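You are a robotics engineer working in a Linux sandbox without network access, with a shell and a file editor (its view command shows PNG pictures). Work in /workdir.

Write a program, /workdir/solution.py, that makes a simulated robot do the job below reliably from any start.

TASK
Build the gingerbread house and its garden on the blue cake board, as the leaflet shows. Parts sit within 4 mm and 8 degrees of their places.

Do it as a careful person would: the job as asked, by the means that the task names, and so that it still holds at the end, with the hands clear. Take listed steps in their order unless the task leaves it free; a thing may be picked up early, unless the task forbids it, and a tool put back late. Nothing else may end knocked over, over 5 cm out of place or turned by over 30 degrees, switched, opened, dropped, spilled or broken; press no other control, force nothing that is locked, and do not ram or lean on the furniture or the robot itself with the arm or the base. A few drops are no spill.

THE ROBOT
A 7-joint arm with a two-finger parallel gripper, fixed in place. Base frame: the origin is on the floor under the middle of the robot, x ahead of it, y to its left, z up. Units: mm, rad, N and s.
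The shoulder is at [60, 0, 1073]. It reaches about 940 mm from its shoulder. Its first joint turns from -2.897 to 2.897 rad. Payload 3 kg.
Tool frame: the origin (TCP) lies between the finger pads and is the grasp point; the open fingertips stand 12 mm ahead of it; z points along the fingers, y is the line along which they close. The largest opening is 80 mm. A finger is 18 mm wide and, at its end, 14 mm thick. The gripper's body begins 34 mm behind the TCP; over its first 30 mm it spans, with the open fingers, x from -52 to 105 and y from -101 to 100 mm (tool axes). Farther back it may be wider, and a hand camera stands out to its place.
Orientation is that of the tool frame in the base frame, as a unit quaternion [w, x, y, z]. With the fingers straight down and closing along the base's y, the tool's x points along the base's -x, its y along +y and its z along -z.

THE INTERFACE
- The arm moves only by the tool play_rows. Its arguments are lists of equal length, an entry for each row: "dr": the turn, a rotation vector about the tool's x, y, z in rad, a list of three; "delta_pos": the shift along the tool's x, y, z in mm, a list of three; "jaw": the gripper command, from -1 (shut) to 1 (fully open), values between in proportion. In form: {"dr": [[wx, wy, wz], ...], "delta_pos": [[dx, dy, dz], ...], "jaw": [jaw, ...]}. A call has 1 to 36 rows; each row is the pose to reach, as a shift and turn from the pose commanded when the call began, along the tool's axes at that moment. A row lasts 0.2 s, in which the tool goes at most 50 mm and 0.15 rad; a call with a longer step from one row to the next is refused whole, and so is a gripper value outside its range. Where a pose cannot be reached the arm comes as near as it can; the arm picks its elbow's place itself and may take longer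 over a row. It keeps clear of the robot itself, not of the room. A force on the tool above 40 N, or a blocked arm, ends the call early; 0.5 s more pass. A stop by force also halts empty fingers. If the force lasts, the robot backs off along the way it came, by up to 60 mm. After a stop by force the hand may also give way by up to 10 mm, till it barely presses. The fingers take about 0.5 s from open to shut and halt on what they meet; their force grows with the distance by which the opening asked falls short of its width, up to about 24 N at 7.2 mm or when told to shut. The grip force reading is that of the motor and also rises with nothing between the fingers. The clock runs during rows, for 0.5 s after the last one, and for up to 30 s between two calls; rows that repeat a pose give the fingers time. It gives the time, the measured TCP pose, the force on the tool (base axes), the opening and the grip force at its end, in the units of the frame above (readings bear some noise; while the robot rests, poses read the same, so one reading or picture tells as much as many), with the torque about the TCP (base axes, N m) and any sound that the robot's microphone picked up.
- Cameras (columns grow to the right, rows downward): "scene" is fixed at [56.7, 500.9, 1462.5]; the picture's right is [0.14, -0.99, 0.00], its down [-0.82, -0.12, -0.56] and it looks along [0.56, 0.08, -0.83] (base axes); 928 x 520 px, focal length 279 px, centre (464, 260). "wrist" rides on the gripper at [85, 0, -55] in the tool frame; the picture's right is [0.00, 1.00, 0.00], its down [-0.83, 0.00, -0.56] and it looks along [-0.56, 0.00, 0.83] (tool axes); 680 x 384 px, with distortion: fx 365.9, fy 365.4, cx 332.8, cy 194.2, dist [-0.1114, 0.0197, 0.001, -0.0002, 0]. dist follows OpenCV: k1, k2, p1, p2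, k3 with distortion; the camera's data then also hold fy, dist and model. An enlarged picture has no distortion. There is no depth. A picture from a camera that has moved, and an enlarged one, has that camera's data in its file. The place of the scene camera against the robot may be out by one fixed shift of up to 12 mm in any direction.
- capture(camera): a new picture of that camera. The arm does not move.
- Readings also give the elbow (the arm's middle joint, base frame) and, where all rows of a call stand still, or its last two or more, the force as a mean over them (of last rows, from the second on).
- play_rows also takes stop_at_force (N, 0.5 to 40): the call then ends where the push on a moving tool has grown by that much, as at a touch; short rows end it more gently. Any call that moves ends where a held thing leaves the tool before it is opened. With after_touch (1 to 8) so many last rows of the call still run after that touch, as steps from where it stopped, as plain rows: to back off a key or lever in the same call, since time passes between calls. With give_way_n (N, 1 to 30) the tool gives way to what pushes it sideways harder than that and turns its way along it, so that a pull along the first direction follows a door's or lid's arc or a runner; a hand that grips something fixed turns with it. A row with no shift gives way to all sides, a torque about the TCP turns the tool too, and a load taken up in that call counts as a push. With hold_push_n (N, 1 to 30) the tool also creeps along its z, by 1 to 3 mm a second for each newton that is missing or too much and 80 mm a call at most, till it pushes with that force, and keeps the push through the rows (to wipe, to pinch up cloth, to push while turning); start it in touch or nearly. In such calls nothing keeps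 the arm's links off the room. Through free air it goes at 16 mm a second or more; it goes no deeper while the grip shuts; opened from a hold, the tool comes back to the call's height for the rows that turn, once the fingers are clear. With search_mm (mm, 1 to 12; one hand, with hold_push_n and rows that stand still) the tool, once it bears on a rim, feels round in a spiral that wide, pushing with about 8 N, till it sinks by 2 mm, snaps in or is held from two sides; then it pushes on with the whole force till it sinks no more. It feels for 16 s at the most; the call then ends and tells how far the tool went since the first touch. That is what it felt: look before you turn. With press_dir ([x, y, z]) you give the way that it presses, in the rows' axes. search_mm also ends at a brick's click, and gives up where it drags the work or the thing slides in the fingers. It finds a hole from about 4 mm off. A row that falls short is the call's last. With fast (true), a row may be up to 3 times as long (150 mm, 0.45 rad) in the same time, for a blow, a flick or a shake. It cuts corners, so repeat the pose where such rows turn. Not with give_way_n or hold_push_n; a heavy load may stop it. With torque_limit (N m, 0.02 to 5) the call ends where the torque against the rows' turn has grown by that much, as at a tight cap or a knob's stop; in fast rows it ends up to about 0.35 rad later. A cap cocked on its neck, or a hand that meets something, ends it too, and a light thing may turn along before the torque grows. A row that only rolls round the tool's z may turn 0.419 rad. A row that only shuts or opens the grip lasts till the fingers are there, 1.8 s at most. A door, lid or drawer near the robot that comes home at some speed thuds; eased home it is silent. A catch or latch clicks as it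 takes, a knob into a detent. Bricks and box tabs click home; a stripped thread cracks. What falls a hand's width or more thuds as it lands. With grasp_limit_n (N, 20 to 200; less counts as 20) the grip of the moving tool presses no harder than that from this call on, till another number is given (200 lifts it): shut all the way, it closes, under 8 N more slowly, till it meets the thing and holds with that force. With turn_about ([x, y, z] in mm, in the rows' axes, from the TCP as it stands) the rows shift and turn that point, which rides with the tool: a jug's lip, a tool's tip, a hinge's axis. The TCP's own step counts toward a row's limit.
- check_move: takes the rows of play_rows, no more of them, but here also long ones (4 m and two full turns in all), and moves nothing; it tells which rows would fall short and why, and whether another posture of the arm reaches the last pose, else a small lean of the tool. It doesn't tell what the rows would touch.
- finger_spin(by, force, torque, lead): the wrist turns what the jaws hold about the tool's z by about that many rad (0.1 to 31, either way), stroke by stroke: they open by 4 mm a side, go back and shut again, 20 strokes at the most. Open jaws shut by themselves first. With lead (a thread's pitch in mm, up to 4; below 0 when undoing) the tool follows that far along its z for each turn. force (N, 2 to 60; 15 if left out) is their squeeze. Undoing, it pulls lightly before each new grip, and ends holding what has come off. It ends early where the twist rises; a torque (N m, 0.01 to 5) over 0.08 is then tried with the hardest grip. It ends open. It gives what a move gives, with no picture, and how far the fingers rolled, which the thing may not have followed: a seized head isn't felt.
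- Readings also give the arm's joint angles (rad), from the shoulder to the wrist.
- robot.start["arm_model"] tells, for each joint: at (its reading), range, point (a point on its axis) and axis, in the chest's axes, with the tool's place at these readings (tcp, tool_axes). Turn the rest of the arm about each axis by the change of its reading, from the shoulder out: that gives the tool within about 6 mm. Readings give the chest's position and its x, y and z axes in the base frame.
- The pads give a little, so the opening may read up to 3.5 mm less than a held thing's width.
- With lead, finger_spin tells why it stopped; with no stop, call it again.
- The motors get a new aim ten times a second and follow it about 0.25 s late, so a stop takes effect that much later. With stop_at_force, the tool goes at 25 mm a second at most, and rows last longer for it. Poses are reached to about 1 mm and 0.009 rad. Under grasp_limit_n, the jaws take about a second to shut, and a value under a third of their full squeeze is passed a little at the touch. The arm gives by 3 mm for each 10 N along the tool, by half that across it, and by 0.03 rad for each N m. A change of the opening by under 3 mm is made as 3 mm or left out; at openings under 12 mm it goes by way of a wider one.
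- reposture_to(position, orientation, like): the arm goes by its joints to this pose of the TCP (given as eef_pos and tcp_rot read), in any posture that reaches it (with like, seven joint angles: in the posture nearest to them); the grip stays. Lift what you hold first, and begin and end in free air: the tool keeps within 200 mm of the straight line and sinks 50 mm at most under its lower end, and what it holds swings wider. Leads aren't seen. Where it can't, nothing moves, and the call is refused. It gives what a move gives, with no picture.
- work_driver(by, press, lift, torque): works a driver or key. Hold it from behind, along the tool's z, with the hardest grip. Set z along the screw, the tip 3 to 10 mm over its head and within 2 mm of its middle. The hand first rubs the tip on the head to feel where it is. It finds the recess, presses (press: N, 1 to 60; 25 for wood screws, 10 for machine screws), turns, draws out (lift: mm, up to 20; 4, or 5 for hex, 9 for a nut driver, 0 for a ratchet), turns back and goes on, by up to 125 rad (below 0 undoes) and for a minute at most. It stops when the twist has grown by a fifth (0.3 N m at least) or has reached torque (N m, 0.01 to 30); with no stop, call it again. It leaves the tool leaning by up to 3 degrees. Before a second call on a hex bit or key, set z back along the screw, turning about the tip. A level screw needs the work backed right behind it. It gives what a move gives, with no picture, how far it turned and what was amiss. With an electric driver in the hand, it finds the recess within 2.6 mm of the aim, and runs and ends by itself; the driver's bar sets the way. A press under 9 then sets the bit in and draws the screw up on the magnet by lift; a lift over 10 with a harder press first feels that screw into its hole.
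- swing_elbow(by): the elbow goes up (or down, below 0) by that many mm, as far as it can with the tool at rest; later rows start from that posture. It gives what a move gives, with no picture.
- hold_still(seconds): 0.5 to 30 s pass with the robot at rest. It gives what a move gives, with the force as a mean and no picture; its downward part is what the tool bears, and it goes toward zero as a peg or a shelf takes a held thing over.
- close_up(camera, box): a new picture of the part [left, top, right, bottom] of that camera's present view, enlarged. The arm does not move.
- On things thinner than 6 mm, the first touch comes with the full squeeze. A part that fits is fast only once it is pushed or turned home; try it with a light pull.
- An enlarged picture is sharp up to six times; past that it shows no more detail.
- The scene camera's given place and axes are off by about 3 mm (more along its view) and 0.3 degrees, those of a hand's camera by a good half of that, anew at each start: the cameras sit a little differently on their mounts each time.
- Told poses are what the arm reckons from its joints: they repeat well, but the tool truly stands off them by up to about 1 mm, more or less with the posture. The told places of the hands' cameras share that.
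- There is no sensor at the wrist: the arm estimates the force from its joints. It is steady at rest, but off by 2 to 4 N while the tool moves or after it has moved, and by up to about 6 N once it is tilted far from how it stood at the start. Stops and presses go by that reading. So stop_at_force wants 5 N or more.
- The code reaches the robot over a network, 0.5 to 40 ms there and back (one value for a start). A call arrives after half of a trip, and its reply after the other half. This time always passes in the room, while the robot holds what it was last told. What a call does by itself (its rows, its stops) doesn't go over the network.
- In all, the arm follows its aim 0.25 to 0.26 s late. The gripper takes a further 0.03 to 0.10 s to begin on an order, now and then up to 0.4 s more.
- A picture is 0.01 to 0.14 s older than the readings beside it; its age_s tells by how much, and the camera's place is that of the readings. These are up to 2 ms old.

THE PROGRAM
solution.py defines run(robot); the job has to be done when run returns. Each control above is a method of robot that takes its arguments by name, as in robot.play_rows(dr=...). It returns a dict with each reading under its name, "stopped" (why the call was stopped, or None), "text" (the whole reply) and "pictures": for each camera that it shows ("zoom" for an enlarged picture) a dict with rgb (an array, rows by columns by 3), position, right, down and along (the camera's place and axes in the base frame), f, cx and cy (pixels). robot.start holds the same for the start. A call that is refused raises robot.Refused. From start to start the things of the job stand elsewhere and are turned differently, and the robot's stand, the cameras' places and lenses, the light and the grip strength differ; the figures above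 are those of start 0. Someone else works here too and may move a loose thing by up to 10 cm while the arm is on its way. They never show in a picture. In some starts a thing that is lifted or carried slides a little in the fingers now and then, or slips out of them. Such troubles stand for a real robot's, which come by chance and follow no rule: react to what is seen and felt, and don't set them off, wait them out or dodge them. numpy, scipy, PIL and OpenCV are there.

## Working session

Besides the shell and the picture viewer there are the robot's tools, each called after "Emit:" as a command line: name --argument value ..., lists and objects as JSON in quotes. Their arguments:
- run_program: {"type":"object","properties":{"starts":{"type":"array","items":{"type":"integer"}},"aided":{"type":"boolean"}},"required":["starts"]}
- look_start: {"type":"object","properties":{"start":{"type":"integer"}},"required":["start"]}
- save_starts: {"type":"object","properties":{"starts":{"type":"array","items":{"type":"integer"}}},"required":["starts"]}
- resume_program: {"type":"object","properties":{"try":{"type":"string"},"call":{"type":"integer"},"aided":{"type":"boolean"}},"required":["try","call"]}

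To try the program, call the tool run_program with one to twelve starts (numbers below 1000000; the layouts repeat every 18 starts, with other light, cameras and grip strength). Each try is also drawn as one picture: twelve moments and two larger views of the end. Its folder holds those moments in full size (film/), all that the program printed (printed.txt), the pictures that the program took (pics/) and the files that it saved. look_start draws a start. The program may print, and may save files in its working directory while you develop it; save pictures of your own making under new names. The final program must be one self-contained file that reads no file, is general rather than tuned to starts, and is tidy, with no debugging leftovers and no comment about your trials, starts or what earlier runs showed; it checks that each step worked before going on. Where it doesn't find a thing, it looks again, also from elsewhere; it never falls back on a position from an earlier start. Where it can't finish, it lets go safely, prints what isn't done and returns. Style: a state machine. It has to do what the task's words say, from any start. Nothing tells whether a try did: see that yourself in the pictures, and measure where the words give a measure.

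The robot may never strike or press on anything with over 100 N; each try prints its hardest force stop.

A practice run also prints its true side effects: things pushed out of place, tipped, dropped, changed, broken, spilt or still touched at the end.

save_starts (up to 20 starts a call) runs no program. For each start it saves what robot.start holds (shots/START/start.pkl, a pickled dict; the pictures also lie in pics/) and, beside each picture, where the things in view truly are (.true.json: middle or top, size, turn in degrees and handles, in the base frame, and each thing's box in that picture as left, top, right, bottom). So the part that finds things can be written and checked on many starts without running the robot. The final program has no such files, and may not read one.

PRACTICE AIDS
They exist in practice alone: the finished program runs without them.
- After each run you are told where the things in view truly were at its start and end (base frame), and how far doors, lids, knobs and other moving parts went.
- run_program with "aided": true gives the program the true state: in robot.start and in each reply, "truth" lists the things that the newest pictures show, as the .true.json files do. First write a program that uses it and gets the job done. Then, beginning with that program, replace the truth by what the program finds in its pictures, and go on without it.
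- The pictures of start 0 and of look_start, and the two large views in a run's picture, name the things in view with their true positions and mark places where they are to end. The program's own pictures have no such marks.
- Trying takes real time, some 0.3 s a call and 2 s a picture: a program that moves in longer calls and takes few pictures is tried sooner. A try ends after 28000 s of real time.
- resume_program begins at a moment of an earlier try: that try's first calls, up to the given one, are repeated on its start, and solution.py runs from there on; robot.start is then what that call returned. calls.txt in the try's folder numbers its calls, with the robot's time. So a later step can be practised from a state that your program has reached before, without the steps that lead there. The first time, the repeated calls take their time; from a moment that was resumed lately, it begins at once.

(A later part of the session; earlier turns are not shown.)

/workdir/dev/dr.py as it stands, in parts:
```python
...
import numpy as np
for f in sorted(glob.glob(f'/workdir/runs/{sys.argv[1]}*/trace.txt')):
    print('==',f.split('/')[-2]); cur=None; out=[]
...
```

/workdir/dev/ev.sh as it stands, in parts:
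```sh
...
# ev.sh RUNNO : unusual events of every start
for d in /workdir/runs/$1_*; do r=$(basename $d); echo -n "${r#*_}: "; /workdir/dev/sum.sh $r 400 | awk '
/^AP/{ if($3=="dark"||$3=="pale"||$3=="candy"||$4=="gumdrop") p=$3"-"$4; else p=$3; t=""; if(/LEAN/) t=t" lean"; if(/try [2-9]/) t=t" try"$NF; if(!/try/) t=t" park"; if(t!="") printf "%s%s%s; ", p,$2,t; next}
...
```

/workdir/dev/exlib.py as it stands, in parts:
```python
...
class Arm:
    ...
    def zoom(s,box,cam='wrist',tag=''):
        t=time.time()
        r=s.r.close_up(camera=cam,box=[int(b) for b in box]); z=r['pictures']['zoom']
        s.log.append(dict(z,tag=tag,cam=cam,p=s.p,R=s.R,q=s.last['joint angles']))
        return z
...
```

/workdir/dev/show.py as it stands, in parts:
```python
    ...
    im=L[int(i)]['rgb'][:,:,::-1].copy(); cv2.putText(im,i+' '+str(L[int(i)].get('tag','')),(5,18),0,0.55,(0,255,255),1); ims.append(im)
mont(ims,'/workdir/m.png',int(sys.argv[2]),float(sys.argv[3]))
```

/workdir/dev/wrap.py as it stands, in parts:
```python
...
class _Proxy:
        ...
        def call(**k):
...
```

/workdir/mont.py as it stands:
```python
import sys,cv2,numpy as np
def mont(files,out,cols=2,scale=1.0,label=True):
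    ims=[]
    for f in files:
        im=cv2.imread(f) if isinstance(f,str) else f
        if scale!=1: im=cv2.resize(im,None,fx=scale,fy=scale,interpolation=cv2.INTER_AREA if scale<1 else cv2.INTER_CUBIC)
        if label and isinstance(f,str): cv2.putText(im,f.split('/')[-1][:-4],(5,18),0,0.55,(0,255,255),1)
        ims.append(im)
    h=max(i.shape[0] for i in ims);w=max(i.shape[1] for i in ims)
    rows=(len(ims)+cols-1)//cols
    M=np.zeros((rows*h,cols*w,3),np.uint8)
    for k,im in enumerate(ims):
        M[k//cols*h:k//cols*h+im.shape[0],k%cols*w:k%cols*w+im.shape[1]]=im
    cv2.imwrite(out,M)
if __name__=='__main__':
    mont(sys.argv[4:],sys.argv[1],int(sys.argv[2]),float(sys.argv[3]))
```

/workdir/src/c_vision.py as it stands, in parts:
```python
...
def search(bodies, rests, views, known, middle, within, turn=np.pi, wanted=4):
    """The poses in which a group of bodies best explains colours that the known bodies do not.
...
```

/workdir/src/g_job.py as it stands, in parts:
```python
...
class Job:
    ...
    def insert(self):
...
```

```bash
cd /workdir; cat > dev/pc.py <<'E'
"""pc.py RUN cols scale call... : raw pictures of these close_up calls -> /workdir/m.png"""
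import sys,glob,cv2
sys.path.insert(0,'/workdir')
from mont import mont
d=glob.glob(f'/workdir/runs/{sys.argv[1]}*')[0]
calls=[int(l.split()[0]) for l in open(d+'/calls.txt') if 'close_up' in l]
pics=sorted(glob.glob(d+'/pics/*zoom.png'),key=lambda f:int(f.split('/')[-1].split('_')[0]))
print(len(calls),len(pics))
m=dict(zip(calls,pics)); ims=[]
for c in sys.argv[4:]:
    im=cv2.imread(m[int(c)]); cv2.putText(im,c,(5,22),0,0.8,(0,255,255),2); ims.append(im)
mont(ims,'/workdir/m.png',int(sys.argv[2]),float(sys.argv[3]))
E
python3 dev/pc.py 040_start201 2 0.9 306 323 324 330 333 349
```

```text
122 122
```

View /workdir/m.png

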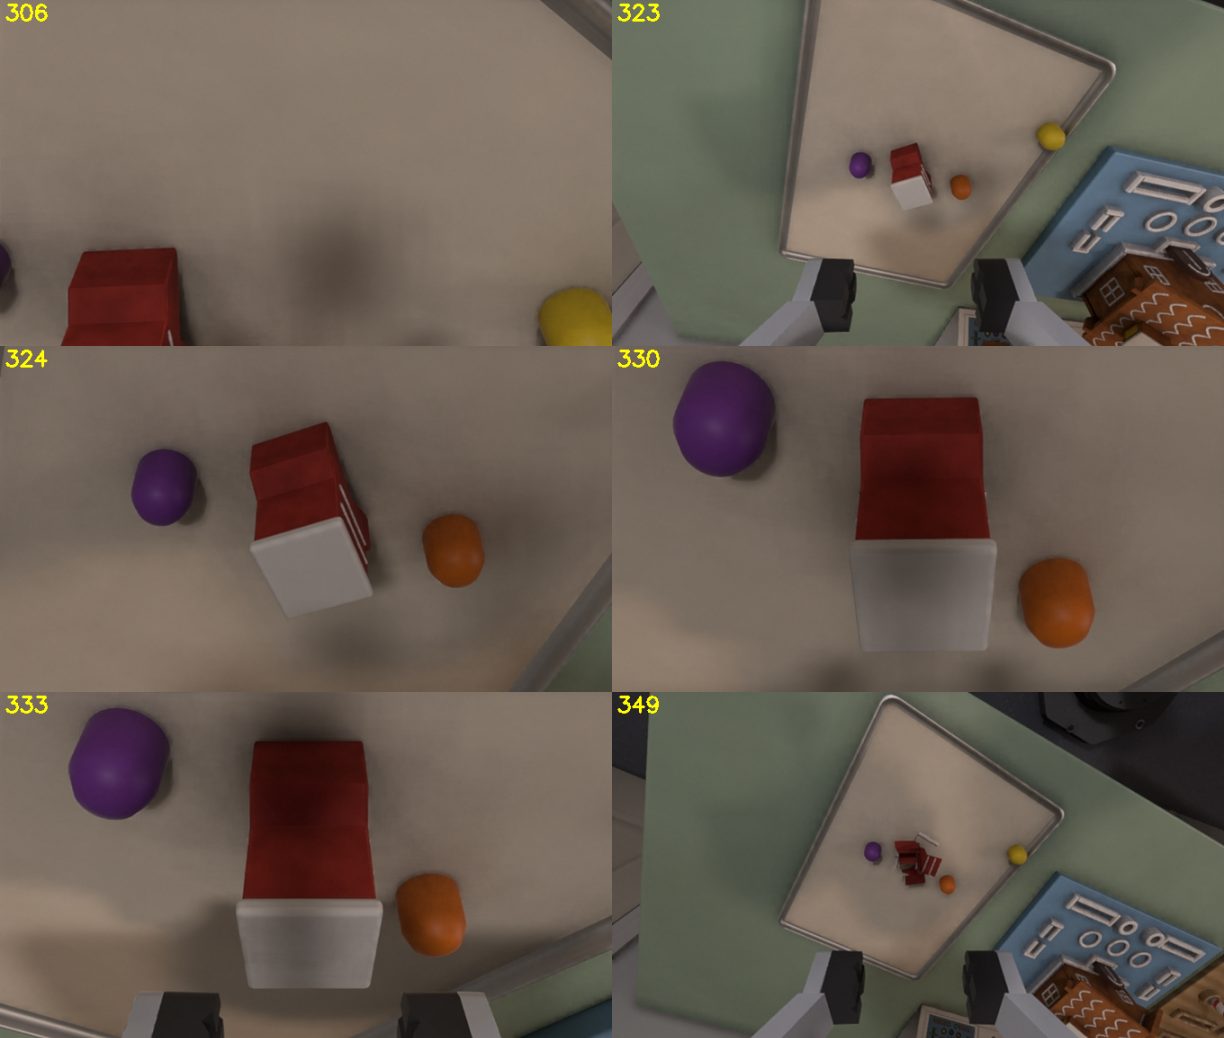

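```bash
cd /workdir; for d in runs/03[6-9]_start*; do awk -v D=${d#runs/} '/^APPROACH/{ch=($0~/chimney/); if(ch){g=$0}} ch&&/^   #/{a=b;b=$0} ch&&/^(LIFT|SEEK)/{ split(a,x," "); n=split(b,y," "); match(a,/ w[0-9.]+ g[0-9]+/); A=substr(a,RSTART,RLENGTH); match(b,/ w[0-9.]+ g[0-9]+/); B=substr(b,RSTART,RLENGTH); match(g,/grip \[[^]]*\]/); print D,$1,A,B,substr(g,RSTART,RLENGTH); ch=0}' $d/trace.txt; done
```

```text
036_start100 LIFT  w29.2 g0  w25.8 g5 grip [0.0 0.0 35.0|0.0 0.0 180.0]
036_start102 LIFT  w29.2 g0  w26.0 g5 grip [0.0 0.0 35.0|0.0 0.0 180.0]
036_start103 LIFT  w29.4 g0  w26.0 g4 grip [0.0 0.0 35.0|0.0 0.0 180.0]
036_start104 LIFT  w29.0 g0  w26.1 g10 grip [0.0 0.0 35.0|0.0 0.0 0.0]
036_start105 LIFT  w29.4 g0  w25.9 g4 grip [0.0 0.0 35.0|0.0 0.0 180.0]
036_start106 LIFT  w29.0 g0  w25.9 g8 grip [0.0 0.0 35.0|0.0 0.0 180.0]
036_start107 LIFT  w28.5 g0  w26.0 g13 grip [0.0 0.0 35.0|0.0 0.0 0.0]
036_start108 LIFT  w28.7 g0  w27.2 g12 grip [-0.6 0.0 34.9|-18.8 0.0 179.0]
036_start109 LIFT  w29.0 g0  w25.9 g9 grip [0.0 0.0 35.0|0.0 0.0 180.0]
036_start110 SEEK  w38.7 g0  w38.7 g0 grip [0.0 0.0 35.0|0.0 0.0 180.0]
036_start111 LIFT  w28.7 g0  w26.1 g10 grip [0.0 0.0 35.0|0.0 0.0 180.0]
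037_start120 LIFT  w28.7 g0  w26.0 g5 grip [0.0 0.0 35.0|0.0 0.0 180.0]
037_start120 SEEK  w42.0 g0  w42.0 g0 grip [0.0 0.0 36.0|0.0 0.0 90.0]
037_start120 SEEK  w42.0 g0  w42.0 g0 grip [0.0 0.0 36.0|0.0 0.0 90.0]
037_start120 SEEK  w42.0 g0  w42.0 g0 grip [0.0 0.0 36.0|0.0 0.0 90.0]
037_start120 LIFT  w30.0 g0  w29.6 g10 grip [0.0 0.0 36.0|0.0 0.0 90.0]
037_start121 LIFT  w29.1 g0  w26.0 g9 grip [0.0 0.0 35.0|0.0 0.0 180.0]
037_start121 LIFT  w29.1 g0  w26.0 g8 grip [0.0 0.0 35.0|0.0 0.0 180.0]
037_start122 LIFT  w29.0 g0  w26.0 g7 grip [0.0 0.0 35.0|0.0 0.0 0.0]
037_start123 LIFT  w29.2 g0  w26.0 g5 grip [0.0 0.0 35.0|0.0 0.0 0.0]
037_start123 LIFT  w29.0 g0  w26.0 g6 grip [0.0 0.0 35.0|0.0 0.0 180.0]
037_start124 LIFT  w28.6 g0  w25.8 g5 grip [0.0 0.0 35.0|0.0 0.0 180.0]
037_start124 LIFT  w28.9 g0  w27.5 g7 grip [-16.5 0.0 33.7|0.0 -55.0 0.0]
037_start124 LIFT  w28.6 g0  w27.9 g8 grip [0.0 0.0 35.0|0.0 0.0 180.0]
037_start125 LIFT  w28.9 g0  w26.0 g8 grip [0.0 0.0 35.0|0.0 0.0 180.0]
037_start125 LIFT  w29.1 g0  w27.0 g16 grip [-16.5 0.0 33.7|0.0 -55.0 0.0]
037_start125 LIFT  w29.1 g0  w26.0 g8 grip [0.0 0.0 35.0|0.0 0.0 180.0]
038_start130 LIFT  w28.7 g0  w26.0 g8 grip [0.0 0.0 35.0|0.0 0.0 180.0]
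038_start131 LIFT  w29.0 g0  w26.0 g8 grip [0.0 0.0 35.0|0.0 0.0 180.0]
038_start132 LIFT  w29.2 g0  w26.0 g6 grip [0.0 0.0 35.0|0.0 0.0 180.0]
038_start133 LIFT  w28.8 g0  w28.1 g18 grip [0.0 0.0 35.0|0.0 0.0 180.0]
038_start134 LIFT  w29.1 g0  w26.1 g4 grip [0.0 0.0 35.0|0.0 0.0 180.0]
038_start135 LIFT  w29.0 g0  w27.3 g10 grip [-0.6 0.0 34.9|-18.8 0.0 179.0]
038_start136 LIFT  w33.2 g0  w30.1 g5 grip [-0.0 -0.6 36.9|9.4 -9.4 89.6]
038_start137 LIFT  w29.0 g0  w27.3 g18 grip [0.6 -0.0 34.9|18.8 -0.0 179.0]
038_start138 LIFT  w28.6 g0  w25.9 g9 grip [0.0 0.0 35.0|0.0 0.0 180.0]
038_start139 LIFT  w29.1 g0  w26.1 g7 grip [0.0 0.0 35.0|0.0 0.0 180.0]
038_start140 LIFT  w29.4 g0  w27.9 g18 grip [0.0 0.0 35.0|0.0 0.0 0.0]
038_start141 LIFT  w28.5 g0  w26.0 g3 grip [0.0 0.0 35.0|0.0 0.0 0.0]
039_start142 LIFT  w29.1 g0  w26.0 g15 grip [0.0 0.0 35.0|0.0 0.0 180.0]
039_start142 LIFT  w29.0 g0  w26.0 g16 grip [-0.6 0.0 34.9|-18.8 0.0 179.0]
039_start143 LIFT  w28.8 g0  w25.9 g11 grip [0.0 0.0 35.0|0.0 0.0 0.0]
039_start144 SEEK  w40.2 g0  w40.2 g0 grip [-0.6 0.0 34.9|-18.8 0.0 179.0]
039_start145 LIFT  w29.1 g0  w25.9 g7 grip [0.0 0.0 35.0|0.0 0.0 0.0]
039_start145 LIFT  w29.1 g0  w27.5 g14 grip [-1.1 0.0 34.8|-34.3 0.0 176.7]
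039_start146 LIFT  w28.8 g0  w25.9 g7 grip [0.0 0.0 35.0|0.0 0.0 0.0]
039_start146 LIFT  w29.1 g0  w28.2 g19 grip [-1.1 0.0 34.8|-34.3 0.0 176.7]
039_start147 LIFT  w28.9 g0  w25.9 g7 grip [0.0 0.0 35.0|0.0 0.0 180.0]
039_start147 LIFT  w28.9 g0  w27.1 g14 grip [0.6 0.0 34.9|0.0 12.0 0.0]
```

```bash
cd /workdir; ls runs | tr '\n' ' '; echo; ls data dev; for d in runs/02[1-4]*; do echo $d; ls $d; head -c 1500 $d/printed.txt; done; grep -n -A40 "^APPROACH.*chimney" runs/039_start144/trace.txt | cut -c1-170 | head -80
```

```text
002_start15 003_start4 004_start4 005_start3 006_start5 007_start4 008_start4 009_start0 009_start1 009_start2 009_start3 009_start4 009_start5 009_start6 009_start7 009_start8 010_start10 010_start11 010_start12 010_start13 010_start14 010_start15 010_start16 010_start17 010_start9 011_start3 012_start3 013_start3 014_start3 015_start1 015_start2 015_start3 016_start3 017_start1 017_start2 017_start3 018_start3 019_start3 020_start1 020_start2 020_start3 020_start5 021_start1 021_start2 021_start3 021_start5 021_start7 022_start1 022_start2 022_start3 022_start5 023_start1 023_start2 023_start3 023_start5 024_start1 024_start2 024_start3 024_start5 024_start7 024_start9 025_start0 025_start10 025_start14 025_start15 025_start4 025_start6 025_start8 025_start9 026_start0 026_start15 026_start8 027_start11 027_start12 027_start13 027_start16 027_start17 028_start10 028_start11 028_start12 028_start13 028_start16 028_start17 028_start33 028_start6 029_start1 029_start2 029_start5 030_start1 030_start10 030_start13 030_start16 030_start5 030_start6 031_start11 031_start40 031_start41 031_start43 031_start44 031_start45 031_start50 031_start6 032_start10 032_start12 032_start40 032_start41 032_start44 032_start45 033_start10 033_start12 033_start40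 033_start41 033_start44 033_start45 034_start10 034_start12 034_start3 034_start7 035_start11 036_start100 036_start101 036_start102 036_start103 036_start104 036_start105 036_start106 036_start107 036_start108 036_start109 036_start110 036_start111 037_start120 037_start121 037_start122 037_start123 037_start124 037_start125 038_start130 038_start131 038_start132 038_start133 038_start134 038_start135 038_start136 038_start137 038_start138 038_start139 038_start140 038_start141 039_start142 039_start143 039_start144 039_start145 039_start146 039_start147 040_start200 040_start201 040_start202 040_start203 040_start204 040_start205 040_start206 040_start207 040_start208 040_start209 040_start210 040_start211 
data:
cases_037.pkl
snap_0.pkl
snap_1.pkl
snap_10.pkl
snap_11.pkl
snap_12.pkl
snap_13.pkl
snap_14.pkl
snap_15.pkl
snap_16.pkl
snap_17.pkl
snap_2.pkl
snap_3.pkl
snap_4.pkl
snap_5.pkl
snap_6.pkl
snap_7.pkl
snap_8.pkl
snap_9.pkl

dev:
audit.py
bundle.py
c3.py
cases.py
cases2.py
dr.py
dry.py
err.py
err2.py
ev.sh
ex1.py
ex10.py
ex11.py
ex12.py
ex13.py
ex14.py
ex15.py
ex16.py
ex2.py
ex3.py
ex4.py
ex5.py
ex6.py
ex7.py
ex8.py
ex9.py
exlib.py
fen.py
grips.py
gum.py
gum2.py
gum3.py
gum4.py
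gv.py
hand.py
held.py
idt.py
jw.py
lib.py
mk.py
models.py
multi.py
pc.py
prof.py
q.py
rect.py
relerr.py
rep.py
shapefit.py
show.py
showtag.py
sq.py
stk.py
stk2.py
sub.py
sum.sh
tonesdef.py
top.py
top2.py
tr.sh
tri.py
wrap.py
runs/021_start1
calls.txt
film.png
log.pkl
printed.txt
solution.py
trace.txt
Not done: roof, chimney, dark tree, dark tree, pale tree, pale tree, orange gumdrop, purple gumdrop, yellow gumdrop, fence, fence, candy stick, candy stick
real 813 s, sim 714 s, calls 436
runs/021_start2
calls.txt
film.png
log.pkl
printed.txt
solution.py
trace.txt
Not done: fence, fence, candy stick, candy stick
real 1262 s, sim 1009 s, calls 635
runs/021_start3
calls.txt
film.png
log.pkl
printed.txt
solution.py
trace.txt
Not done: fence, fence, candy stick, candy stick
real 1220 s, sim 999 s, calls 630
runs/021_start5
calls.txt
film.png
log.pkl
printed.txt
solution.py
trace.txt
Not done: purple gumdrop, fence, fence, candy stick, candy stick
real 1416 s, sim 1158 s, calls 675
runs/021_start7
calls.txt
film.png
log.pkl
printed.txt
solution.py
trace.txt
Not done: fence, fence, candy stick, candy stick
real 1327 s, sim 1057 s, calls 635
runs/022_start1
calls.txt
film.png
log.pkl
printed.txt
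solution.py
squeeze.txt
trace.txt
real 1209 s, sim 1106 s, calls 955
runs/022_start2
calls.txt
film.png
log.pkl
printed.txt
solution.py
squeeze.txt
trace.txt
real 1318 s, sim 1189 s, calls 986
runs/022_start3
calls.txt
film.png
log.pkl
printed.txt
solution.py
squeeze.txt
trace.txt
real 1140 s, sim 975 s, calls 812
runs/022_start5
calls.txt
film.png
log.pkl
printed.txt
solution.py
squeeze.txt
trace.txt
real 1443 s, sim 1295 s, calls 1102
runs/023_start1
calls.txt
film.png
log.pkl
printed.txt
solution.py
squeeze.txt
trace.txt
real 1131 s, sim 930 s, calls 763
runs/023_start2
calls.txt
film.png
log.pkl
printed.txt
solution.py
squeeze.txt
trace.txt
real 1167 s, sim 888 s, calls 744
runs/023_start3
calls.txt
film.png
log.pkl
printed.txt
solution.py
squeeze.txt
trace.txt
real 1127 s, sim 882 s, calls 741
runs/023_start5
calls.txt
film.png
log.pkl
printed.txt
solution.py
squeeze.txt
trace.txt
real 1107 s, sim 921 s, calls 760
runs/024_start1
calls.txt
film.png
log.pkl
printed.txt
solution.py
squeeze.txt
trace.txt
real 381 s, sim 327 s, calls 281
runs/024_start2
calls.txt
film.png
log.pkl
printed.txt
solution.py
squeeze.txt
trace.txt
real 342 s, sim 268 s, calls 233
runs/024_start3
calls.txt
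film.png
log.pkl
printed.txt
solution.py
squeeze.txt
trace.txt
real 311 s, sim 248 s, calls 220
runs/024_start5
calls.txt
film.png
log.pkl
printed.txt
solution.py
squeeze.txt
trace.txt
real 409 s, sim 316 s, calls 274
runs/024_start7
calls.txt
film.png
log.pkl
printed.txt
solution.py
squeeze.txt
trace.txt
real 355 s, sim 293 s, calls 256
runs/024_start9
calls.txt
film.png
log.pkl
printed.txt
solution.py
squeeze.txt
trace.txt
real 356 s, sim 267 s, calls 236
750:APPROACH @870 t1781 real3630 chimney grip [-0.6 0.0 34.9|-18.8 0.0 179.0] open 40/40 try 1
751-   #871 play n3 d[0.0, 0.0, 0.0] f[-1.5, -0.1, -3.8] w39.4 g0 
752-   #873 play n15 d[20.9, 275.3, 67.7] f[-1.0, -0.3, -2.7] w39.4 g0 
753-  fit chimney [874, 875] 0.95 [-0.6 0.9 -2.2|-0.0 -0.1 -0.0]
754-  fit chimney [874, 875] 0.95 [-0.0 0.0 -0.1|-0.0 -0.0 -0.0]
755-GRASP @875 t1795 real3636 
756-   #876 play n3 d[-8.8, -0.7, 37.6] f[-3.5, 1.5, -1.6] w39.4 g0 
757-  fit chimney [877, 878] 0.97 [0.2 -0.3 -0.0|0.0 -0.0 0.0]
758-  fit chimney [874, 875, 877, 878] 0.96 [-0.6 0.1 -1.1|-0.0 -0.1 0.0]
759-  fit chimney [874, 875, 877, 878] 0.96 [0.3 0.0 -0.6|-0.0 -0.1 -0.0]
760-   #879 play n12 d[-7.0, 0.0, 32.6] f[-3.0, 2.4, -1.9] w39.4 g0 
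761-   #880 play n3 d[0.0, 0.0, 0.0] f[-3.0, 2.4, -1.7] w29.2 g0 
762-   #881 play n3 d[0.0, 0.0, 0.0] f[-3.1, 2.3, -1.8] w24.2 g0 crash
763-   #882 play n3 d[0.0, 0.0, 0.0] f[-3.2, 2.3, -1.7] w40.2 g0 
764-   #883 play n9 d[7.0, -0.0, -32.6] f[-2.8, 0.9, -2.5] w40.2 g0 
765-SEEK @883 t1807 real3652 
766-   #885 play n15 d[98.3, 51.4, -170.0] f[-2.1, 1.3, -4.0] w40.2 g0 
767-   #886 swin n0 d[0] f[-2.1, 1.2, -2.2] w40.2 g0 
768-   #889 play n18 d[-43.1, -70.4, -4.2] f[-0.9, 0.2, -2.9] w40.2 g0 
769-   #892 play n16 d[-66.0, 33.9, -6.5] f[-0.8, 1.2, -3.4] w40.2 g0 
770-   #893 play n15 d[4.2, 66.5, 0.2] f[-0.7, 1.3, -3.1] w40.2 g0 
771-   #894 swin n0 d[0] f[-0.2, 0.6, -1.6] w40.2 g0 
772-  fit board [887, 890, 895] 0.72 [-1.1 1.1 -0.5|-0.0 0.1 -0.0] err[0.2, 1.3, 0.1] -0 t0
773-  fit tray [887, 890, 895] 0.58 [2.0 4.6 -0.1|-0.0 -0.0 -0.2]
774-  ident chimney [887, 890, 895] False [0.27, 0.29, 0.3, 0.12, 0.17, 0.21, 0.14, 0.14, 0.17, 0.15, 0.19, 0.25, 0.17, 0.17, 0.2, 0.13, 0.16, 0.18, 0.14, 0.18, 0.21, 0.1
775-CHOOSE @895 t1824 real3709 
776-SCAN @895 t1824 real3709 
777-   #897 play n30 d[263.6, 97.3, -66.7] f[-1.4, 0.9, -1.4] w40.2 g0 
778-   #900 play n14 d[74.9, -249.5, 18.6] f[-1.4, 2.0, -0.7] w40.2 g0 
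779-   #903 play n14 d[75.0, -249.4, 18.7] f[0.0, -0.4, -0.6] w40.2 g0 
780-  ident chimney [898, 901, 904] False [0.0, 0.0, 0.0, 0.0, 0.0, 0.0, 0.2, 0.26, 0.27, 0.17, 0.22, 0.25, 0.13, 0.26, 0.27, 0.13, 0.15, 0.19, 0.19, 0.22, 0.27, 0.17, 0.
781-   #906 play n11 d[130.5, -95.1, 33.4] f[-0.3, 1.1, 1.2] w40.2 g0 
782-   #907 swin n0 d[0] f[-0.8, 1.3, -0.4] w40.2 g0 
783-   #910 play n13 d[54.3, 181.8, 14.1] f[-1.0, 1.1, -0.8] w40.2 g0 
784-   #911 swin n0 d[0] f[-1.1, 1.1, -1.1] w40.2 g0 
785-   #914 play n13 d[54.6, 181.5, 13.8] f[-1.5, 1.0, -1.0] w40.2 g0 
786-   #915 swin n0 d[0] f[-2.8, 1.8, -1.0] w40.2 g0 
787-   #918 play n14 d[54.9, 182.0, 13.9] f[-3.3, -0.1, -2.6] w40.2 g0 
788-   #919 swin n0 d[0] f[-3.2, -0.2, -2.4] w40.2 g0 
789-  ident chimney [908, 912, 916, 920] False [0.26, 0.25, 0.28, 0.24, 0.25, 0.25, 0.17, 0.23, 0.23, 0.16, 0.21, 0.24, 0.14, 0.21, 0.21, 0.16, 0.16, 0.22, 0.2, 0.25, 0.2
790-   #922 play n16 d[-178.3, -244.3, -45.1] f[-2.0, 1.3, -1.6] w40.2 g0 
```

```bash
cd /workdir; cat dev/sq.py | head -40; cut -c1-330 runs/023_start1/squeeze.txt; echo; grep -h chimney runs/02[23]*/squeeze.txt | cut -c1-400
```

```text
import sys,itertools,glob
for f in sorted(glob.glob(f'/workdir/runs/{sys.argv[1]}_*/squeeze.txt')):
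    print('==',f.split('/')[3])
    for l in open(f):
        if ':' not in l:
            if 'variant' not in l: print(l.strip())
            continue
        h,t=l.strip().split(':'); it=[x.split('>') for x in t.split()]
        def show(g):
            g=[v for _,v in g]
            if 'door' in h or len(g)<4: return ','.join(g)
            odd=[f'#{i}:{v}' for i,v in enumerate(g) if not v[-1].isdigit()]; ok=[v for v in g if v[-1].isdigit()]
            W=[float(v.split('/')[0]) for v in ok]; N=[float(v.split('/')[1]) for v in ok]
            return f'n{len(ok)} w{min(W):g}-{max(W):g} N'+','.join('%.0f'%n for n in N)+' '+' '.join(odd)
        print(h.split(' w')[0],' '.join(a+'>'+show(g) for a,g in itertools.groupby(it,key=lambda x:x[0])))
variant 1
fence (1, 200) w7 o21: 4.5>4.6/0CRASH
fence (3, 20) w7 o21: 4.5>4.2/0CRASH
orange gumdrop (1, 200) w19.5 o33.5: 14>17.5/15 14>17.5/15 14>17.5/15 14>17.5/15 14>17.5/15 15>17.9/12 15>17.5/11 15>17.5/12 15>17.5/12 15>17.5/12 15.5>17.9/9 15.5>17.9/8 15.5>17.9/11 15.5>17.9/8 15.5>17.9/8 16>17.9/8 16>17.9/8 16>17.9/7 16>17.9/8 16>17.9/8 16.5>18.2/6 16.5>18.2/7 16.5>17.9/7 16.5>17.9/8 16.5>17.9/14(17.9/8) 17>
purple gumdrop (3, 20) w19.5 o33.5: 14>17.5/15 14>17.5/15 14>17.5/16 14>17.5/16 14>17.5/15 15>17.5/14 15>17.5/13 15>17.5/14 15>17.5/12 15>17.5/14 15.5>17.9/10 15.5>17.9/10 15.5>17.9/10 15.5>17.9/10 15.5>17.9/10 16>17.9/11 16>17.9/10 16>17.9/10 16>17.9/10 16>17.9/8 16.5>17.9/8 16.5>18.2/8 16.5>17.9/8 16.5>18.2/7 16.5>17.9/8 17>18
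yellow gumdrop (1, 20) w19.5 o33.5: 14>17.1/13 14>17.1/12 14>16.7/14 14>17.1/12 14>17.1/12 15>17.1/10 15>17.1/10 15>17.5/9 15>17.5/8 15>17.1/11 15.5>17.5/7 15.5>17.1/10 15.5>17.5/8 15.5>17.1/10 15.5>17.5/8 16>17.5/7 16>17.5/7 16>17.5/7 16>17.5/7 16>17.5/7 16.5>17.5/8 16.5>17.5/7 16.5>17.5/7 16.5>17.5/8 16.5>17.5/7 17>17.5/15(14.
wall (1, 200) w7 o21: 2.8>6.1/16 2.8>6.1/15 2.8>6.1/15 2.8>6.1/14 3.5>4.9/7 3.5>4.9/5 3.5>4.6/4 3.5>4.6/6 4>4.9/0 4>4.6/3 4>4.9/0 4>4.6/3 5>4.9/0 5>6.1/0 5>5.7/0 5>5.7/0 0>3.8/39 0>3.4/39 0>3.4/39 0>3.4/39
wall (3, 20) w7 o21: 2.8>5.3/11 2.8>5.3/12 2.8>5.3/12 2.8>5.3/12 3.5>4.6/4 3.5>4.9/0 3.5>4.6/6 3.5>4.6/4 4>4.9/0 4>4.6/4 4>12.5/0 4>4.9/0 5>6.1/0 5>6.1/0 5>6.1/0 5>5.7/0 0>4.2/19 0>4.2/20 0>4.2/20 0>4.2/20
chimney (1,20) w26 o40: 24.5>25.8/4 24.5>25.8/8 24.5>25.8/16(25.8/8) 24.5>25.8/8 24>25.8/11 24>25.8/12 24>25.8/12 24>25.8/12 23.5>25.8/12 23.5>25.8/11 23.5>25.8/12 23.5>25.8/12 23>25.8/12 23>25.8/12 23>25.8/11 23>25.8/12
pale tree (1,20) w33.5 o47.5: 32>33.1/5 32>33.4/4 32>33.1/5 32>33.4/5 31.5>33.1/8 31.5>33.1/10 31.5>33.1/10 31.5>33.1/10 31>33.1/10 31>33.1/10 31>33.1/10 31>33.1/10 30.5>33.1/10 30.5>33.1/10 30.5>33.1/10 30.5>32.7/12

chimney  direct w26 o40: 24.5>25.8/7.8(25.8/8) 23.9>25.8/7.6(25.8/8) 23.3>25.8/12.1(25.8/8) 22.7>25.8/15.7(25.8/8) 22.1>25.8/15.0(25.8/8) 21.5>25.8/19.7(25.8/8) 20.9>20.1/0.0 STOP stopped in row 3: the held thing left th
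chimney  two w26 o40: 24.5>26.1/4.6(26.1/4) 23.9>26.1/6.4(26.1/4) 23.3>26.1/8.6(26.1/4) 22.7>26.1/10.1(26.1/4) 22.1>26.1/12.5(26.1/4) 21.5>26.1/14.7(26.1/4) 20.9>26.1/18.8(26.1/4) 20.3>26.1/21.2(26.1/4) 19.7>26.1/21.2(26.1/4) 19.1>26.1/21.4(26.1/4) 18.5>26.1/21.0(26.1/4) 17.9>26.1/21.3(26.1/4) 17.3>26.1/18.8(26.1/4)
chimney  two w26 o40: 24.5>25.9/7.2(25.9/4) 23.9>25.9/7.0(25.9/5) 23.3>25.9/9.2(25.9/5) 22.7>25.9/12.3(25.9/5) 22.1>25.9/14.4(25.9/4) 21.5>25.9/17.0(25.9/5) 20.9>18.0/0.1 STOP stopped in row 2: the force on the tool 
chimney  direct w26 o40: 24.5>26.0/7.8(26.0/9) 23.9>26.0/9.0(26.0/9) 23.3>26.0/13.6(26.0/9) 22.7>26.0/17.7(26.0/8) 22.1>21.1/0.0 STOP stopped in row 3: the held thing left th
chimney (1,20) w26 o40: 24.5>25.8/4 24.5>25.8/8 24.5>25.8/16(25.8/8) 24.5>25.8/8 24>25.8/11 24>25.8/12 24>25.8/12 24>25.8/12 23.5>25.8/12 23.5>25.8/11 23.5>25.8/12 23.5>25.8/12 23>25.8/12 23>25.8/12 23>25.8/11 23>25.8/12
chimney (1,20) w26 o40: 24.5>26.1/4 24.5>26.1/4 24.5>26.1/4 24.5>26.1/4 24>26.1/6 24>26.1/6 24>26.1/7 24>26.1/6 23.5>26.1/8 23.5>26.1/9 23.5>26.1/8 23.5>26.1/8 23>26.1/10 23>26.1/10 23>26.1/10 23>26.1/11
chimney (1,20) w26 o40: 24.5>25.9/7 24.5>25.9/7 24.5>25.9/5 24.5>25.9/4 24>25.9/7 24>25.9/7 24>25.9/7 24>25.9/7 23.5>25.9/10 23.5>25.9/10 23.5>25.9/10 23.5>25.9/10 23>25.9/12 23>25.9/12 23>25.9/12 23>25.9/12
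chimney (1,20) w26 o40: 24.5>26.0/6 24.5>26.0/10 24.5>26.0/8 24.5>26.0/9 24>26.0/9 24>26.0/8 24>26.0/9 24>26.0/9 23.5>26.0/14 23.5>26.0/13 23.5>26.0/14 23.5>26.0/13 23>26.0/18 23>26.0/13 23>26.0/18 23>26.0/14
```

```bash
cd /workdir; cat > dev/gf.py <<'E'
"""grip readings per kind"""
import glob,re,sys,collections,numpy as np
D=collections.defaultdict(list)
for d in sorted(sum([glob.glob(f'/workdir/runs/{r}_start*') for r in sys.argv[1:]],[])):
    L=open(d+'/trace.txt').read().splitlines(); name=None
    for i,l in enumerate(L):
        m=re.match(r'APPROACH @\d+ t\d+ real\d+ (.*?) grip (\[.*?\])(.*)',l)
        if m: name,grip=m[1],m[2]+m[3][:8]
        if l.startswith('LIFT'):
            a,b=[re.search(r' w([\d.]+) g(\d+)',x) for x in L[i-2:i]]
            if a and b: D[name.replace('orange ','').replace('purple ','').replace('yellow ','').replace('dark ','').replace('pale ','')].append((float(a[1]),float(b[1]),int(b[2]),grip,d[-12:]))
        if 'crash' in l: print(d[-12:],name,grip,l)
for k,v in D.items():
    g=np.array([x[2] for x in v]); w=np.array([x[1] for x in v])
    print(k,len(v),'force pct 0,5,50,95,100',np.percentile(g,[0,5,50,95,100]),'width',np.percentile(w,[0,5,50,95,100]))
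E
python3 dev/gf.py 031 032 033 034 035 036 037 038 039
```

```text
037_start122 fence [0.0 0.0 30.0|0.0 0.0 90.0] open 74    #1195 play n6 d[-0.1, 0.1, 22.4] f[-0.9, 2.9, -1.8] w59.2 g0 stopped in row 6: the force on the tool changed by as much as was asked; the commanded poscrash
039_start144 chimney [-0.6 0.0 34.9|-18.8 0.0 179.0] open 40    #881 play n3 d[0.0, 0.0, 0.0] f[-3.1, 2.3, -1.8] w24.2 g0 crash
039_start145 dark tree [0.0 -0.6 53.9|9.4 9.4 -89.6] open 48    #1984 play n2 d[-0.1, -0.3, 0.9] f[-0.1, 1.7, -1.5] w31.0 g0 stopped in row 2: the held thing left the tool; the commanded pose is now the measured onecrash
039_start145 fence [0.0 0.0 30.0|0.0 0.0 90.0] open 74    #2476 play n10 d[-0.0, -0.0, 27.8] f[0.3, 0.5, -3.0] w74.6 g0 stopped in row 10: the force on the tool changed by as much as was asked; the commanded pocrash
gable 89 force pct 0,5,50,95,100 [ 8.   9.4 18.  28.8 36. ] width [5.  5.5 6.3 6.7 6.8]
wall 105 force pct 0,5,50,95,100 [ 4.   9.2 14.  22.  29. ] width [ 4.3   5.22  6.1   6.78 71.4 ]
door 59 force pct 0,5,50,95,100 [ 7.  8. 12. 20. 22.] width [28.7  28.89 29.2  29.51 45.7 ]
roof 114 force pct 0,5,50,95,100 [ 6.    7.65 12.   17.   18.  ] width [27.    27.665 28.1   28.6   28.6  ]
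chimney 52 force pct 0,5,50,95,100 [ 3.  4.  8. 18. 19.] width [25.8   25.9   26.    28.145 30.1  ]
tree 172 force pct 0,5,50,95,100 [ 4.  5.  9. 14. 15.] width [32.7 33.  33.3 33.6 51.4]
gumdrop 201 force pct 0,5,50,95,100 [ 4.  6.  9. 13. 14.] width [16.8 16.9 17.4 17.9 18.2]
fence 101 force pct 0,5,50,95,100 [1. 1. 2. 3. 4.] width [59.8 59.8 60.  60.2 60.2]
candy stick 98 force pct 0,5,50,95,100 [ 6.  8. 13. 19. 24.] width [10.4   11.155 11.8   12.    12.1  ]
```

```bash
cd /workdir; python3 - <<'E'
import glob,re
for f in sorted(glob.glob('runs/022*/squeeze.txt')):
    print(f)
    for l in open(f):
        if ':' not in l: continue
        h,t=l.split(':',1)
        it=re.findall(r'([\d.]+)>([\d.]+)/([\d.]+)',t)
        print('  ',h[:34].ljust(34),' '.join('%s/%.0f'%(a,float(g)) for a,w,g in it[:14]), 'CRASH' if 'rash' in t or 'left' in t or 'STOP' in t else '')
E
```

```text
runs/022_start1/squeeze.txt
   fence edges two w60 o74            59.7/0 59.3/3 58.9/3 58.5/0 58.1/0 57.7/0 57.3/0 56.9/0 56.5/0 56.1/0 55.7/0 55.3/0 
   fence edges direct w60 o74         59.7/0 59.3/3 58.9/0 58.5/0 58.1/0 57.7/0 57.3/0 56.9/0 56.5/0 56.1/0 55.7/0 55.3/0 
   candy stick  two w12 o26           11.0/3 10.4/8 9.8/8 9.2/15 8.6/15 8.0/16 7.4/16 6.8/23 6.2/24 5.6/32 5.0/31 4.4/31 3.8/31 3.2/32 
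   candy stick  direct w12 o26        11.0/3 10.4/4 9.8/10 9.2/9 8.6/18 8.0/17 7.4/17 6.8/18 6.2/25 5.6/25 5.0/32 4.4/33 3.8/32 3.2/33 
   orange gumdrop  two w19.5 o33.5    18.5/1 18.1/3 17.7/4 17.3/4 16.9/6 16.5/5 16.1/33 15.7/3 15.3/5 14.9/6 14.5/8 14.1/8 13.7/8 13.3/11 
   purple gumdrop  direct w19.5 o33.5 18.5/8 18.1/4 17.7/4 17.3/4 16.9/7 16.5/6 16.1/3 CRASH
   yellow gumdrop  direct w19.5 o33.5 18.5/1 18.1/8 17.7/3 17.3/37 CRASH
   roof edges two w25 o39             25.0/11 24.5/5 24.0/5 23.5/7 23.0/9 22.5/5 22.0/7 21.5/8 21.0/10 20.5/9 20.0/9 19.5/12 19.0/14 18.5/15 
   chimney  direct w26 o40            24.5/8 23.9/8 23.3/12 22.7/16 22.1/15 21.5/20 20.9/0 CRASH
   door  direct w29.5 o43.5           28.0/7 27.4/8 26.8/11 26.2/15 25.6/16 25.0/19 24.4/23 23.8/23 23.2/23 22.6/31 22.0/30 21.4/38 20.8/32 
   pale tree  two w33.5 o47.5         32.0/6 31.4/7 30.8/10 30.2/11 29.6/14 29.0/18 28.4/18 27.8/22 27.2/23 26.6/23 26.0/27 25.4/31 24.8/38 
   pale tree  direct w33.5 o47.5      32.0/4 31.4/7 30.8/11 30.2/12 29.6/14 29.0/15 28.4/18 27.8/19 27.2/23 26.6/23 26.0/27 25.4/31 24.8/38 
   wall  two w7 o21                   5.0/28 CRASH
   wall  direct w7 o21                5.0/28 CRASH
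runs/022_start2/squeeze.txt
   candy stick  two w12 o26           11.0/2 10.4/5 9.8/9 9.2/8 8.6/12 8.0/13 7.4/17 6.8/17 6.2/21 5.6/21 5.0/17 4.4/17 3.8/16 3.2/17 
   candy stick  direct w12 o26        11.0/1 10.4/10 9.8/9 9.2/10 8.6/9 8.0/14 7.4/14 6.8/18 6.2/9 5.6/13 5.0/13 4.4/14 3.8/18 3.2/18 
   orange gumdrop  two w19.5 o28.5    18.5/4 18.1/1 17.7/2 17.3/18 CRASH
   purple gumdrop  direct w19.5 o28.5 18.5/1 18.1/18 17.7/2 17.3/3 16.9/5 16.5/5 16.1/6 15.7/8 15.3/9 14.9/10 14.5/10 14.1/12 13.7/12 13.3/12 
   yellow gumdrop  direct w19.5 o33.5 18.5/0 18.1/18 17.7/1 17.3/3 16.9/4 16.5/5 16.1/7 15.7/7 15.3/9 14.9/10 14.5/10 14.1/13 13.7/12 13.3/12 
   roof faces two w28 o42             26.5/8 25.9/8 25.3/10 24.7/11 24.1/12 23.5/12 22.9/13 22.3/17 21.7/17 21.1/19 20.5/17 19.9/18 19.3/19 
   roof faces direct w28 o42          26.5/8 25.9/9 25.3/10 24.7/11 24.1/12 23.5/13 22.9/19 22.3/19 21.7/19 21.1/19 20.5/20 19.9/20 19.3/17 
   chimney  two w26 o40               24.5/5 23.9/6 23.3/9 22.7/10 22.1/12 21.5/15 20.9/19 20.3/21 19.7/21 19.1/21 18.5/21 17.9/21 17.3/19 
   door  two w29.5 o43.5              28.0/6 27.4/8 26.8/10 26.2/12 25.6/12 25.0/13 24.4/18 23.8/20 23.2/20 22.6/20 22.0/21 21.4/20 20.8/18 
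   pale tree  two w33.5 o47.5         32.0/4 31.4/7 30.8/9 30.2/11 29.6/12 29.0/12 28.4/16 27.8/20 27.2/20 26.6/20 26.0/21 25.4/20 24.8/17 
   pale tree  direct w33.5 o47.5      32.0/4 31.4/6 30.8/8 30.2/10 29.6/13 29.0/14 28.4/13 27.8/16 27.2/20 26.6/20 26.0/20 25.4/20 24.8/17 
   wall  two w7 o21                   5.0/19 4.0/20 3.0/18 2.0/19 1.0/21 0.0/21 
   wall  direct w7 o21                5.0/18 4.0/10 3.0/19 2.0/19 1.0/21 0.0/21 
runs/022_start3/squeeze.txt
   candy stick  two w12 o26           11.0/9 10.4/5 9.8/9 9.2/10 8.6/14 8.0/15 7.4/19 6.8/19 6.2/24 5.6/24 5.0/18 4.4/20 3.8/19 3.2/19 
   candy stick  direct w12 o26        11.0/2 10.4/12 9.8/10 9.2/11 8.6/11 8.0/15 7.4/16 6.8/20 6.2/24 5.6/15 5.0/16 4.4/15 3.8/20 3.2/20 
   orange gumdrop  two w19.5 o33.5    18.5/0 18.1/5 17.7/2 17.3/24 CRASH
   purple gumdrop  direct w19.5 o33.5 18.5/0 18.1/4 17.7/2 17.3/20 CRASH
   yellow gumdrop  direct w19.5 o33.5 18.5/4 18.1/2 17.7/2 17.3/21 CRASH
   roof faces two w28 o42             26.5/9 25.9/9 25.3/8 24.7/11 24.1/13 23.5/13 22.9/15 22.3/19 21.7/22 21.1/20 20.5/20 19.9/20 19.3/21 
   roof faces direct w28 o42          26.5/10 25.9/10 25.3/12 24.7/13 24.1/14 23.5/14 22.9/22 22.3/22 21.7/23 21.1/22 20.5/22 19.9/23 19.3/23 
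   chimney  two w26 o40               24.5/7 23.9/7 23.3/9 22.7/12 22.1/14 21.5/17 20.9/0 CRASH
   door  two w29.5 o43.5              28.0/7 27.4/9 26.8/12 26.2/14 25.6/14 25.0/15 24.4/20 23.8/23 23.2/23 22.6/24 22.0/23 21.4/24 20.8/20 
   pale tree  two w33.5 o47.5         32.0/4 31.4/9 30.8/11 30.2/13 29.6/12 29.0/13 28.4/14 27.8/19 27.2/0 CRASH
   pale tree  direct w33.5 o47.5      32.0/6 31.4/7 30.8/9 30.2/12 29.6/14 29.0/14 28.4/19 27.8/21 27.2/0 CRASH
   wall  two w7 o21                   5.0/20 4.0/22 3.0/12 2.0/14 1.0/24 0.0/24 
   wall  direct w7 o21                5.0/7 4.0/8 3.0/13 2.0/15 1.0/24 0.0/25 
runs/022_start5/squeeze.txt
   fence edges two w60 o74            59.7/0 59.3/4 58.9/5 58.5/0 58.1/0 57.7/0 57.3/0 56.9/0 56.5/0 56.1/0 55.7/0 55.3/0 
   fence edges direct w60 o74         59.7/0 59.3/5 58.9/4 58.5/0 58.1/0 57.7/0 57.3/0 56.9/0 56.5/0 56.1/0 55.7/0 55.3/0 
   candy stick  two w12 o26           11.0/18 10.4/9 9.8/9 9.2/18 8.6/18 8.0/18 7.4/27 6.8/27 6.2/27 5.6/36 5.0/36 4.4/36 3.8/36 3.2/36 
   candy stick  direct w12 o26        11.0/3 10.4/5 9.8/11 9.2/11 8.6/20 8.0/20 7.4/20 6.8/19 6.2/29 5.6/29 5.0/38 4.4/38 3.8/38 3.2/38 
   orange gumdrop  two w19.5 o33.5    18.5/1 18.1/8 17.7/3 17.3/3 16.9/6 16.5/6 16.1/6 15.7/9 15.3/8 14.9/12 14.5/12 14.1/13 13.7/16 13.3/18 
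   purple gumdrop  direct w19.5 o33.5 18.5/0 18.1/0 17.7/0 17.3/1 16.9/0 16.5/2 16.1/8 15.7/4 15.3/4 14.9/4 14.5/7 14.1/10 13.7/7 13.3/8 
   yellow gumdrop  direct w19.5 o28.5 18.5/8 18.1/8 17.7/4 17.3/0 CRASH
   roof edges two w25 o39             25.0/4 24.5/6 24.0/8 23.5/11 23.0/6 22.5/8 22.0/6 21.5/8 21.0/11 20.5/10 20.0/15 19.5/16 19.0/20 18.5/20 
   roof edges direct w25 o39          25.0/10 24.5/14 24.0/14 23.5/19 23.0/20 22.5/20 22.0/22 21.5/17 21.0/21 20.5/22 20.0/27 19.5/26 19.0/26 18.5/29 
   chimney  direct w26 o40            24.5/8 23.9/9 23.3/14 22.7/18 22.1/0 CRASH
   door  direct w29.5 o43.5           28.0/7 27.4/10 26.8/13 26.2/17 25.6/18 25.0/23 24.4/26 23.8/26 23.2/26 22.6/36 22.0/35 21.4/44 20.8/36 
   pale tree  two w33.5 o47.5         32.0/7 31.4/9 30.8/12 30.2/12 29.6/16 29.0/21 28.4/23 27.8/27 27.2/27 26.6/27 26.0/36 25.4/36 24.8/45 
   pale tree  direct w33.5 o47.5      32.0/4 31.4/8 30.8/12 30.2/13 29.6/16 29.0/22 28.4/22 27.8/27 27.2/26 26.6/31 26.0/36 25.4/40 24.8/37 
   wall  two w7 o21                   5.0/8 4.0/9 3.0/13 2.0/18 1.0/45 0.0/46 
   wall  direct w7 o21                5.0/7 4.0/14 3.0/13 2.0/16 1.0/45 0.0/45 
```

```bash
cd /workdir; awk '$1>255' runs/040_start202/calls.txt | awk '{printf "%s:%s:%s ", $1,$2,substr($4,1,2)}'; echo; echo; awk '$1>835' runs/040_start208/calls.txt | awk '{printf "%s:%s:%s ", $1,$2,substr($4,1,2)}'
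```

```text
256:448.9:pl 257:448.9:cl 258:448.9:cl 259:449.1:ch 260:454.0:pl 261:458.8:pl 262:458.8:cl 263:458.9:cl 264:464.9:ch 265:466.1:pl 266:466.1:ch 267:471.5:pl 268:471.5:cl 269:471.6:cl 270:473.7:pl 271:473.8:cl 272:473.8:cl 273:477.9:pl 274:479.1:pl 275:480.6:pl 276:482.4:pl 277:483.9:pl 278:484.0:ch 279:486.5:pl 280:487.8:pl 281:490.4:pl 282:490.4:ch 283:496.6:pl 284:496.6:cl 285:496.7:ch 286:500.9:pl 287:500.9:cl 288:501.0:ch 289:504.7:pl 290:508.3:pl 291:508.3:cl 292:537.6:ch 293:539.9:pl 294:540.0:cl 295:540.0:cl 296:540.1:ch 297:545.8:pl 298:545.9:cl 299:545.9:cl 300:564.1:ch 301:568.1:pl 302:568.1:cl 303:568.2:ch 304:572.4:pl 305:572.4:cl 306:572.5:ch 307:576.2:pl 308:579.8:pl 309:579.8:cl 310:600.3:ch 311:602.6:pl 312:602.7:cl 313:602.7:cl 314:602.8:ch 315:608.5:pl 316:608.6:cl 317:608.6:cl 318:627.9:ch 319:631.8:pl 320:631.9:cl 321:631.9:ch 322:636.1:pl 323:636.1:cl 324:636.2:ch 325:640.0:pl 326:643.6:pl 327:643.6:cl 328:666.6:ch 329:669.0:pl 330:669.0:cl 331:669.1:cl 332:669.1:ch 333:674.9:pl 334:674.9:cl 335:675.0:cl 336:696.6:ch 337:700.6:pl 338:700.6:cl 339:700.7:ch 340:704.8:pl 341:704.9:cl 342:705.0:ch 343:708.7:pl 344:712.2:pl 345:712.3:cl 346:740.1:ch 347:742.5:pl 348:742.5:cl 349:742.6:cl 350:742.7:ch 351:748.4:pl 352:748.5:cl 353:748.5:cl 354:768.1:ch 355:770.7:pl 

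836:1284.1:pl 837:1284.2:cl 838:1284.2:ch 839:1288.3:pl 840:1288.3:cl 841:1288.3:ch 842:1292.0:pl 843:1295.6:pl 844:1295.6:cl 845:1304.0:ch 846:1306.3:pl 847:1306.3:cl 848:1306.3:cl 849:1306.4:ch 850:1312.1:pl 851:1312.1:cl 852:1312.1:cl 853:1324.2:ch 854:1325.3:pl 855:1325.3:ch 856:1328.2:pl 857:1328.2:cl 858:1328.2:cl 859:1329.7:pl 860:1329.7:cl 861:1329.7:cl 862:1332.7:pl 863:1334.0:pl 864:1335.2:pl 865:1336.9:pl 866:1338.2:pl 867:1340.7:pl 868:1340.7:ch 869:1345.7:pl 870:1345.7:cl 871:1345.7:ch 872:1349.8:pl 873:1349.8:cl 874:1349.8:ch 875:1353.6:pl 876:1357.1:pl 877:1357.1:cl 878:1367.2:ch 879:1368.3:pl 880:1368.3:ch 881:1373.2:pl 882:1378.0:pl 883:1378.9:sw 884:1378.9:cl 885:1378.9:cl 886:1380.4:pl 887:1380.4:cl 888:1380.5:cl 889:1381.4:pl 890:1384.3:pl 891:1385.6:pl 892:1386.7:pl 893:1388.4:pl 894:1389.9:pl 895:1390.1:ch 896:1391.8:pl 897:1393.2:pl 898:1395.7:pl 899:1395.7:ch 900:1399.4:pl 901:1403.1:pl 902:1403.1:cl 903:1403.1:ch 904:1407.2:pl 905:1407.2:cl 906:1407.3:ch 907:1411.0:pl 908:1414.5:pl 909:1414.5:cl 910:1423.1:ch 911:1426.0:pl 912:1426.0:cl 913:1426.0:cl 914:1426.1:ch 915:1431.8:pl 916:1431.8:cl 917:1431.8:cl 918:1436.5:ch 919:1440.8:pl 920:1440.8:cl 921:1440.9:ch 922:1444.8:pl 923:1444.8:cl 924:1444.8:ch 925:1448.8:pl 926:1448.8:cl 927:1455.0:ch 928:1460.8:pl 929:1460.8:cl 930:1460.8:cl 931:1460.8:ch 932:1466.5:pl 933:1466.5:cl 934:1466.5:cl 935:1478.0:ch 936:1479.1:pl 937:1479.1:ch 938:1485.2:pl 939:1485.2:cl 940:1485.3:cl 941:1486.8:pl 942:1486.8:cl 943:1486.8:cl 944:1489.8:pl 945:1491.0:pl 946:1492.4:pl 947:1494.1:pl 948:1495.6:pl 949:1495.8:ch 950:1501.3:pl 951:1506.7:pl 952:1507.7:sw 953:1507.8:cl 954:1507.8:cl 955:1510.4:pl 956:1510.5:cl 957:1510.5:cl 958:1512.3:pl 959:1515.6:pl 960:1515.6:cl 961:1515.6:cl 962:1517.7:pl 963:1520.2:pl 964:1520.2:ch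 965:1522.6:pl 966:1522.6:cl 967:1522.6:cl 968:1522.7:ch 969:1527.6:pl 970:1527.6:cl 971:1527.6:cl 972:1530.3:ch 973:1535.4:pl 974:1535.4:cl 975:1535.4:ch 976:1539.3:pl 977:1539.3:cl 978:1539.4:ch 979:1543.3:pl 980:1543.3:cl 981:1552.1:ch 982:1557.4:pl 983:1557.4:cl 984:1557.4:cl 985:1557.5:ch 986:1563.2:pl 987:1563.2:cl 988:1563.2:cl 989:1570.0:ch 990:1572.7:pl 
```

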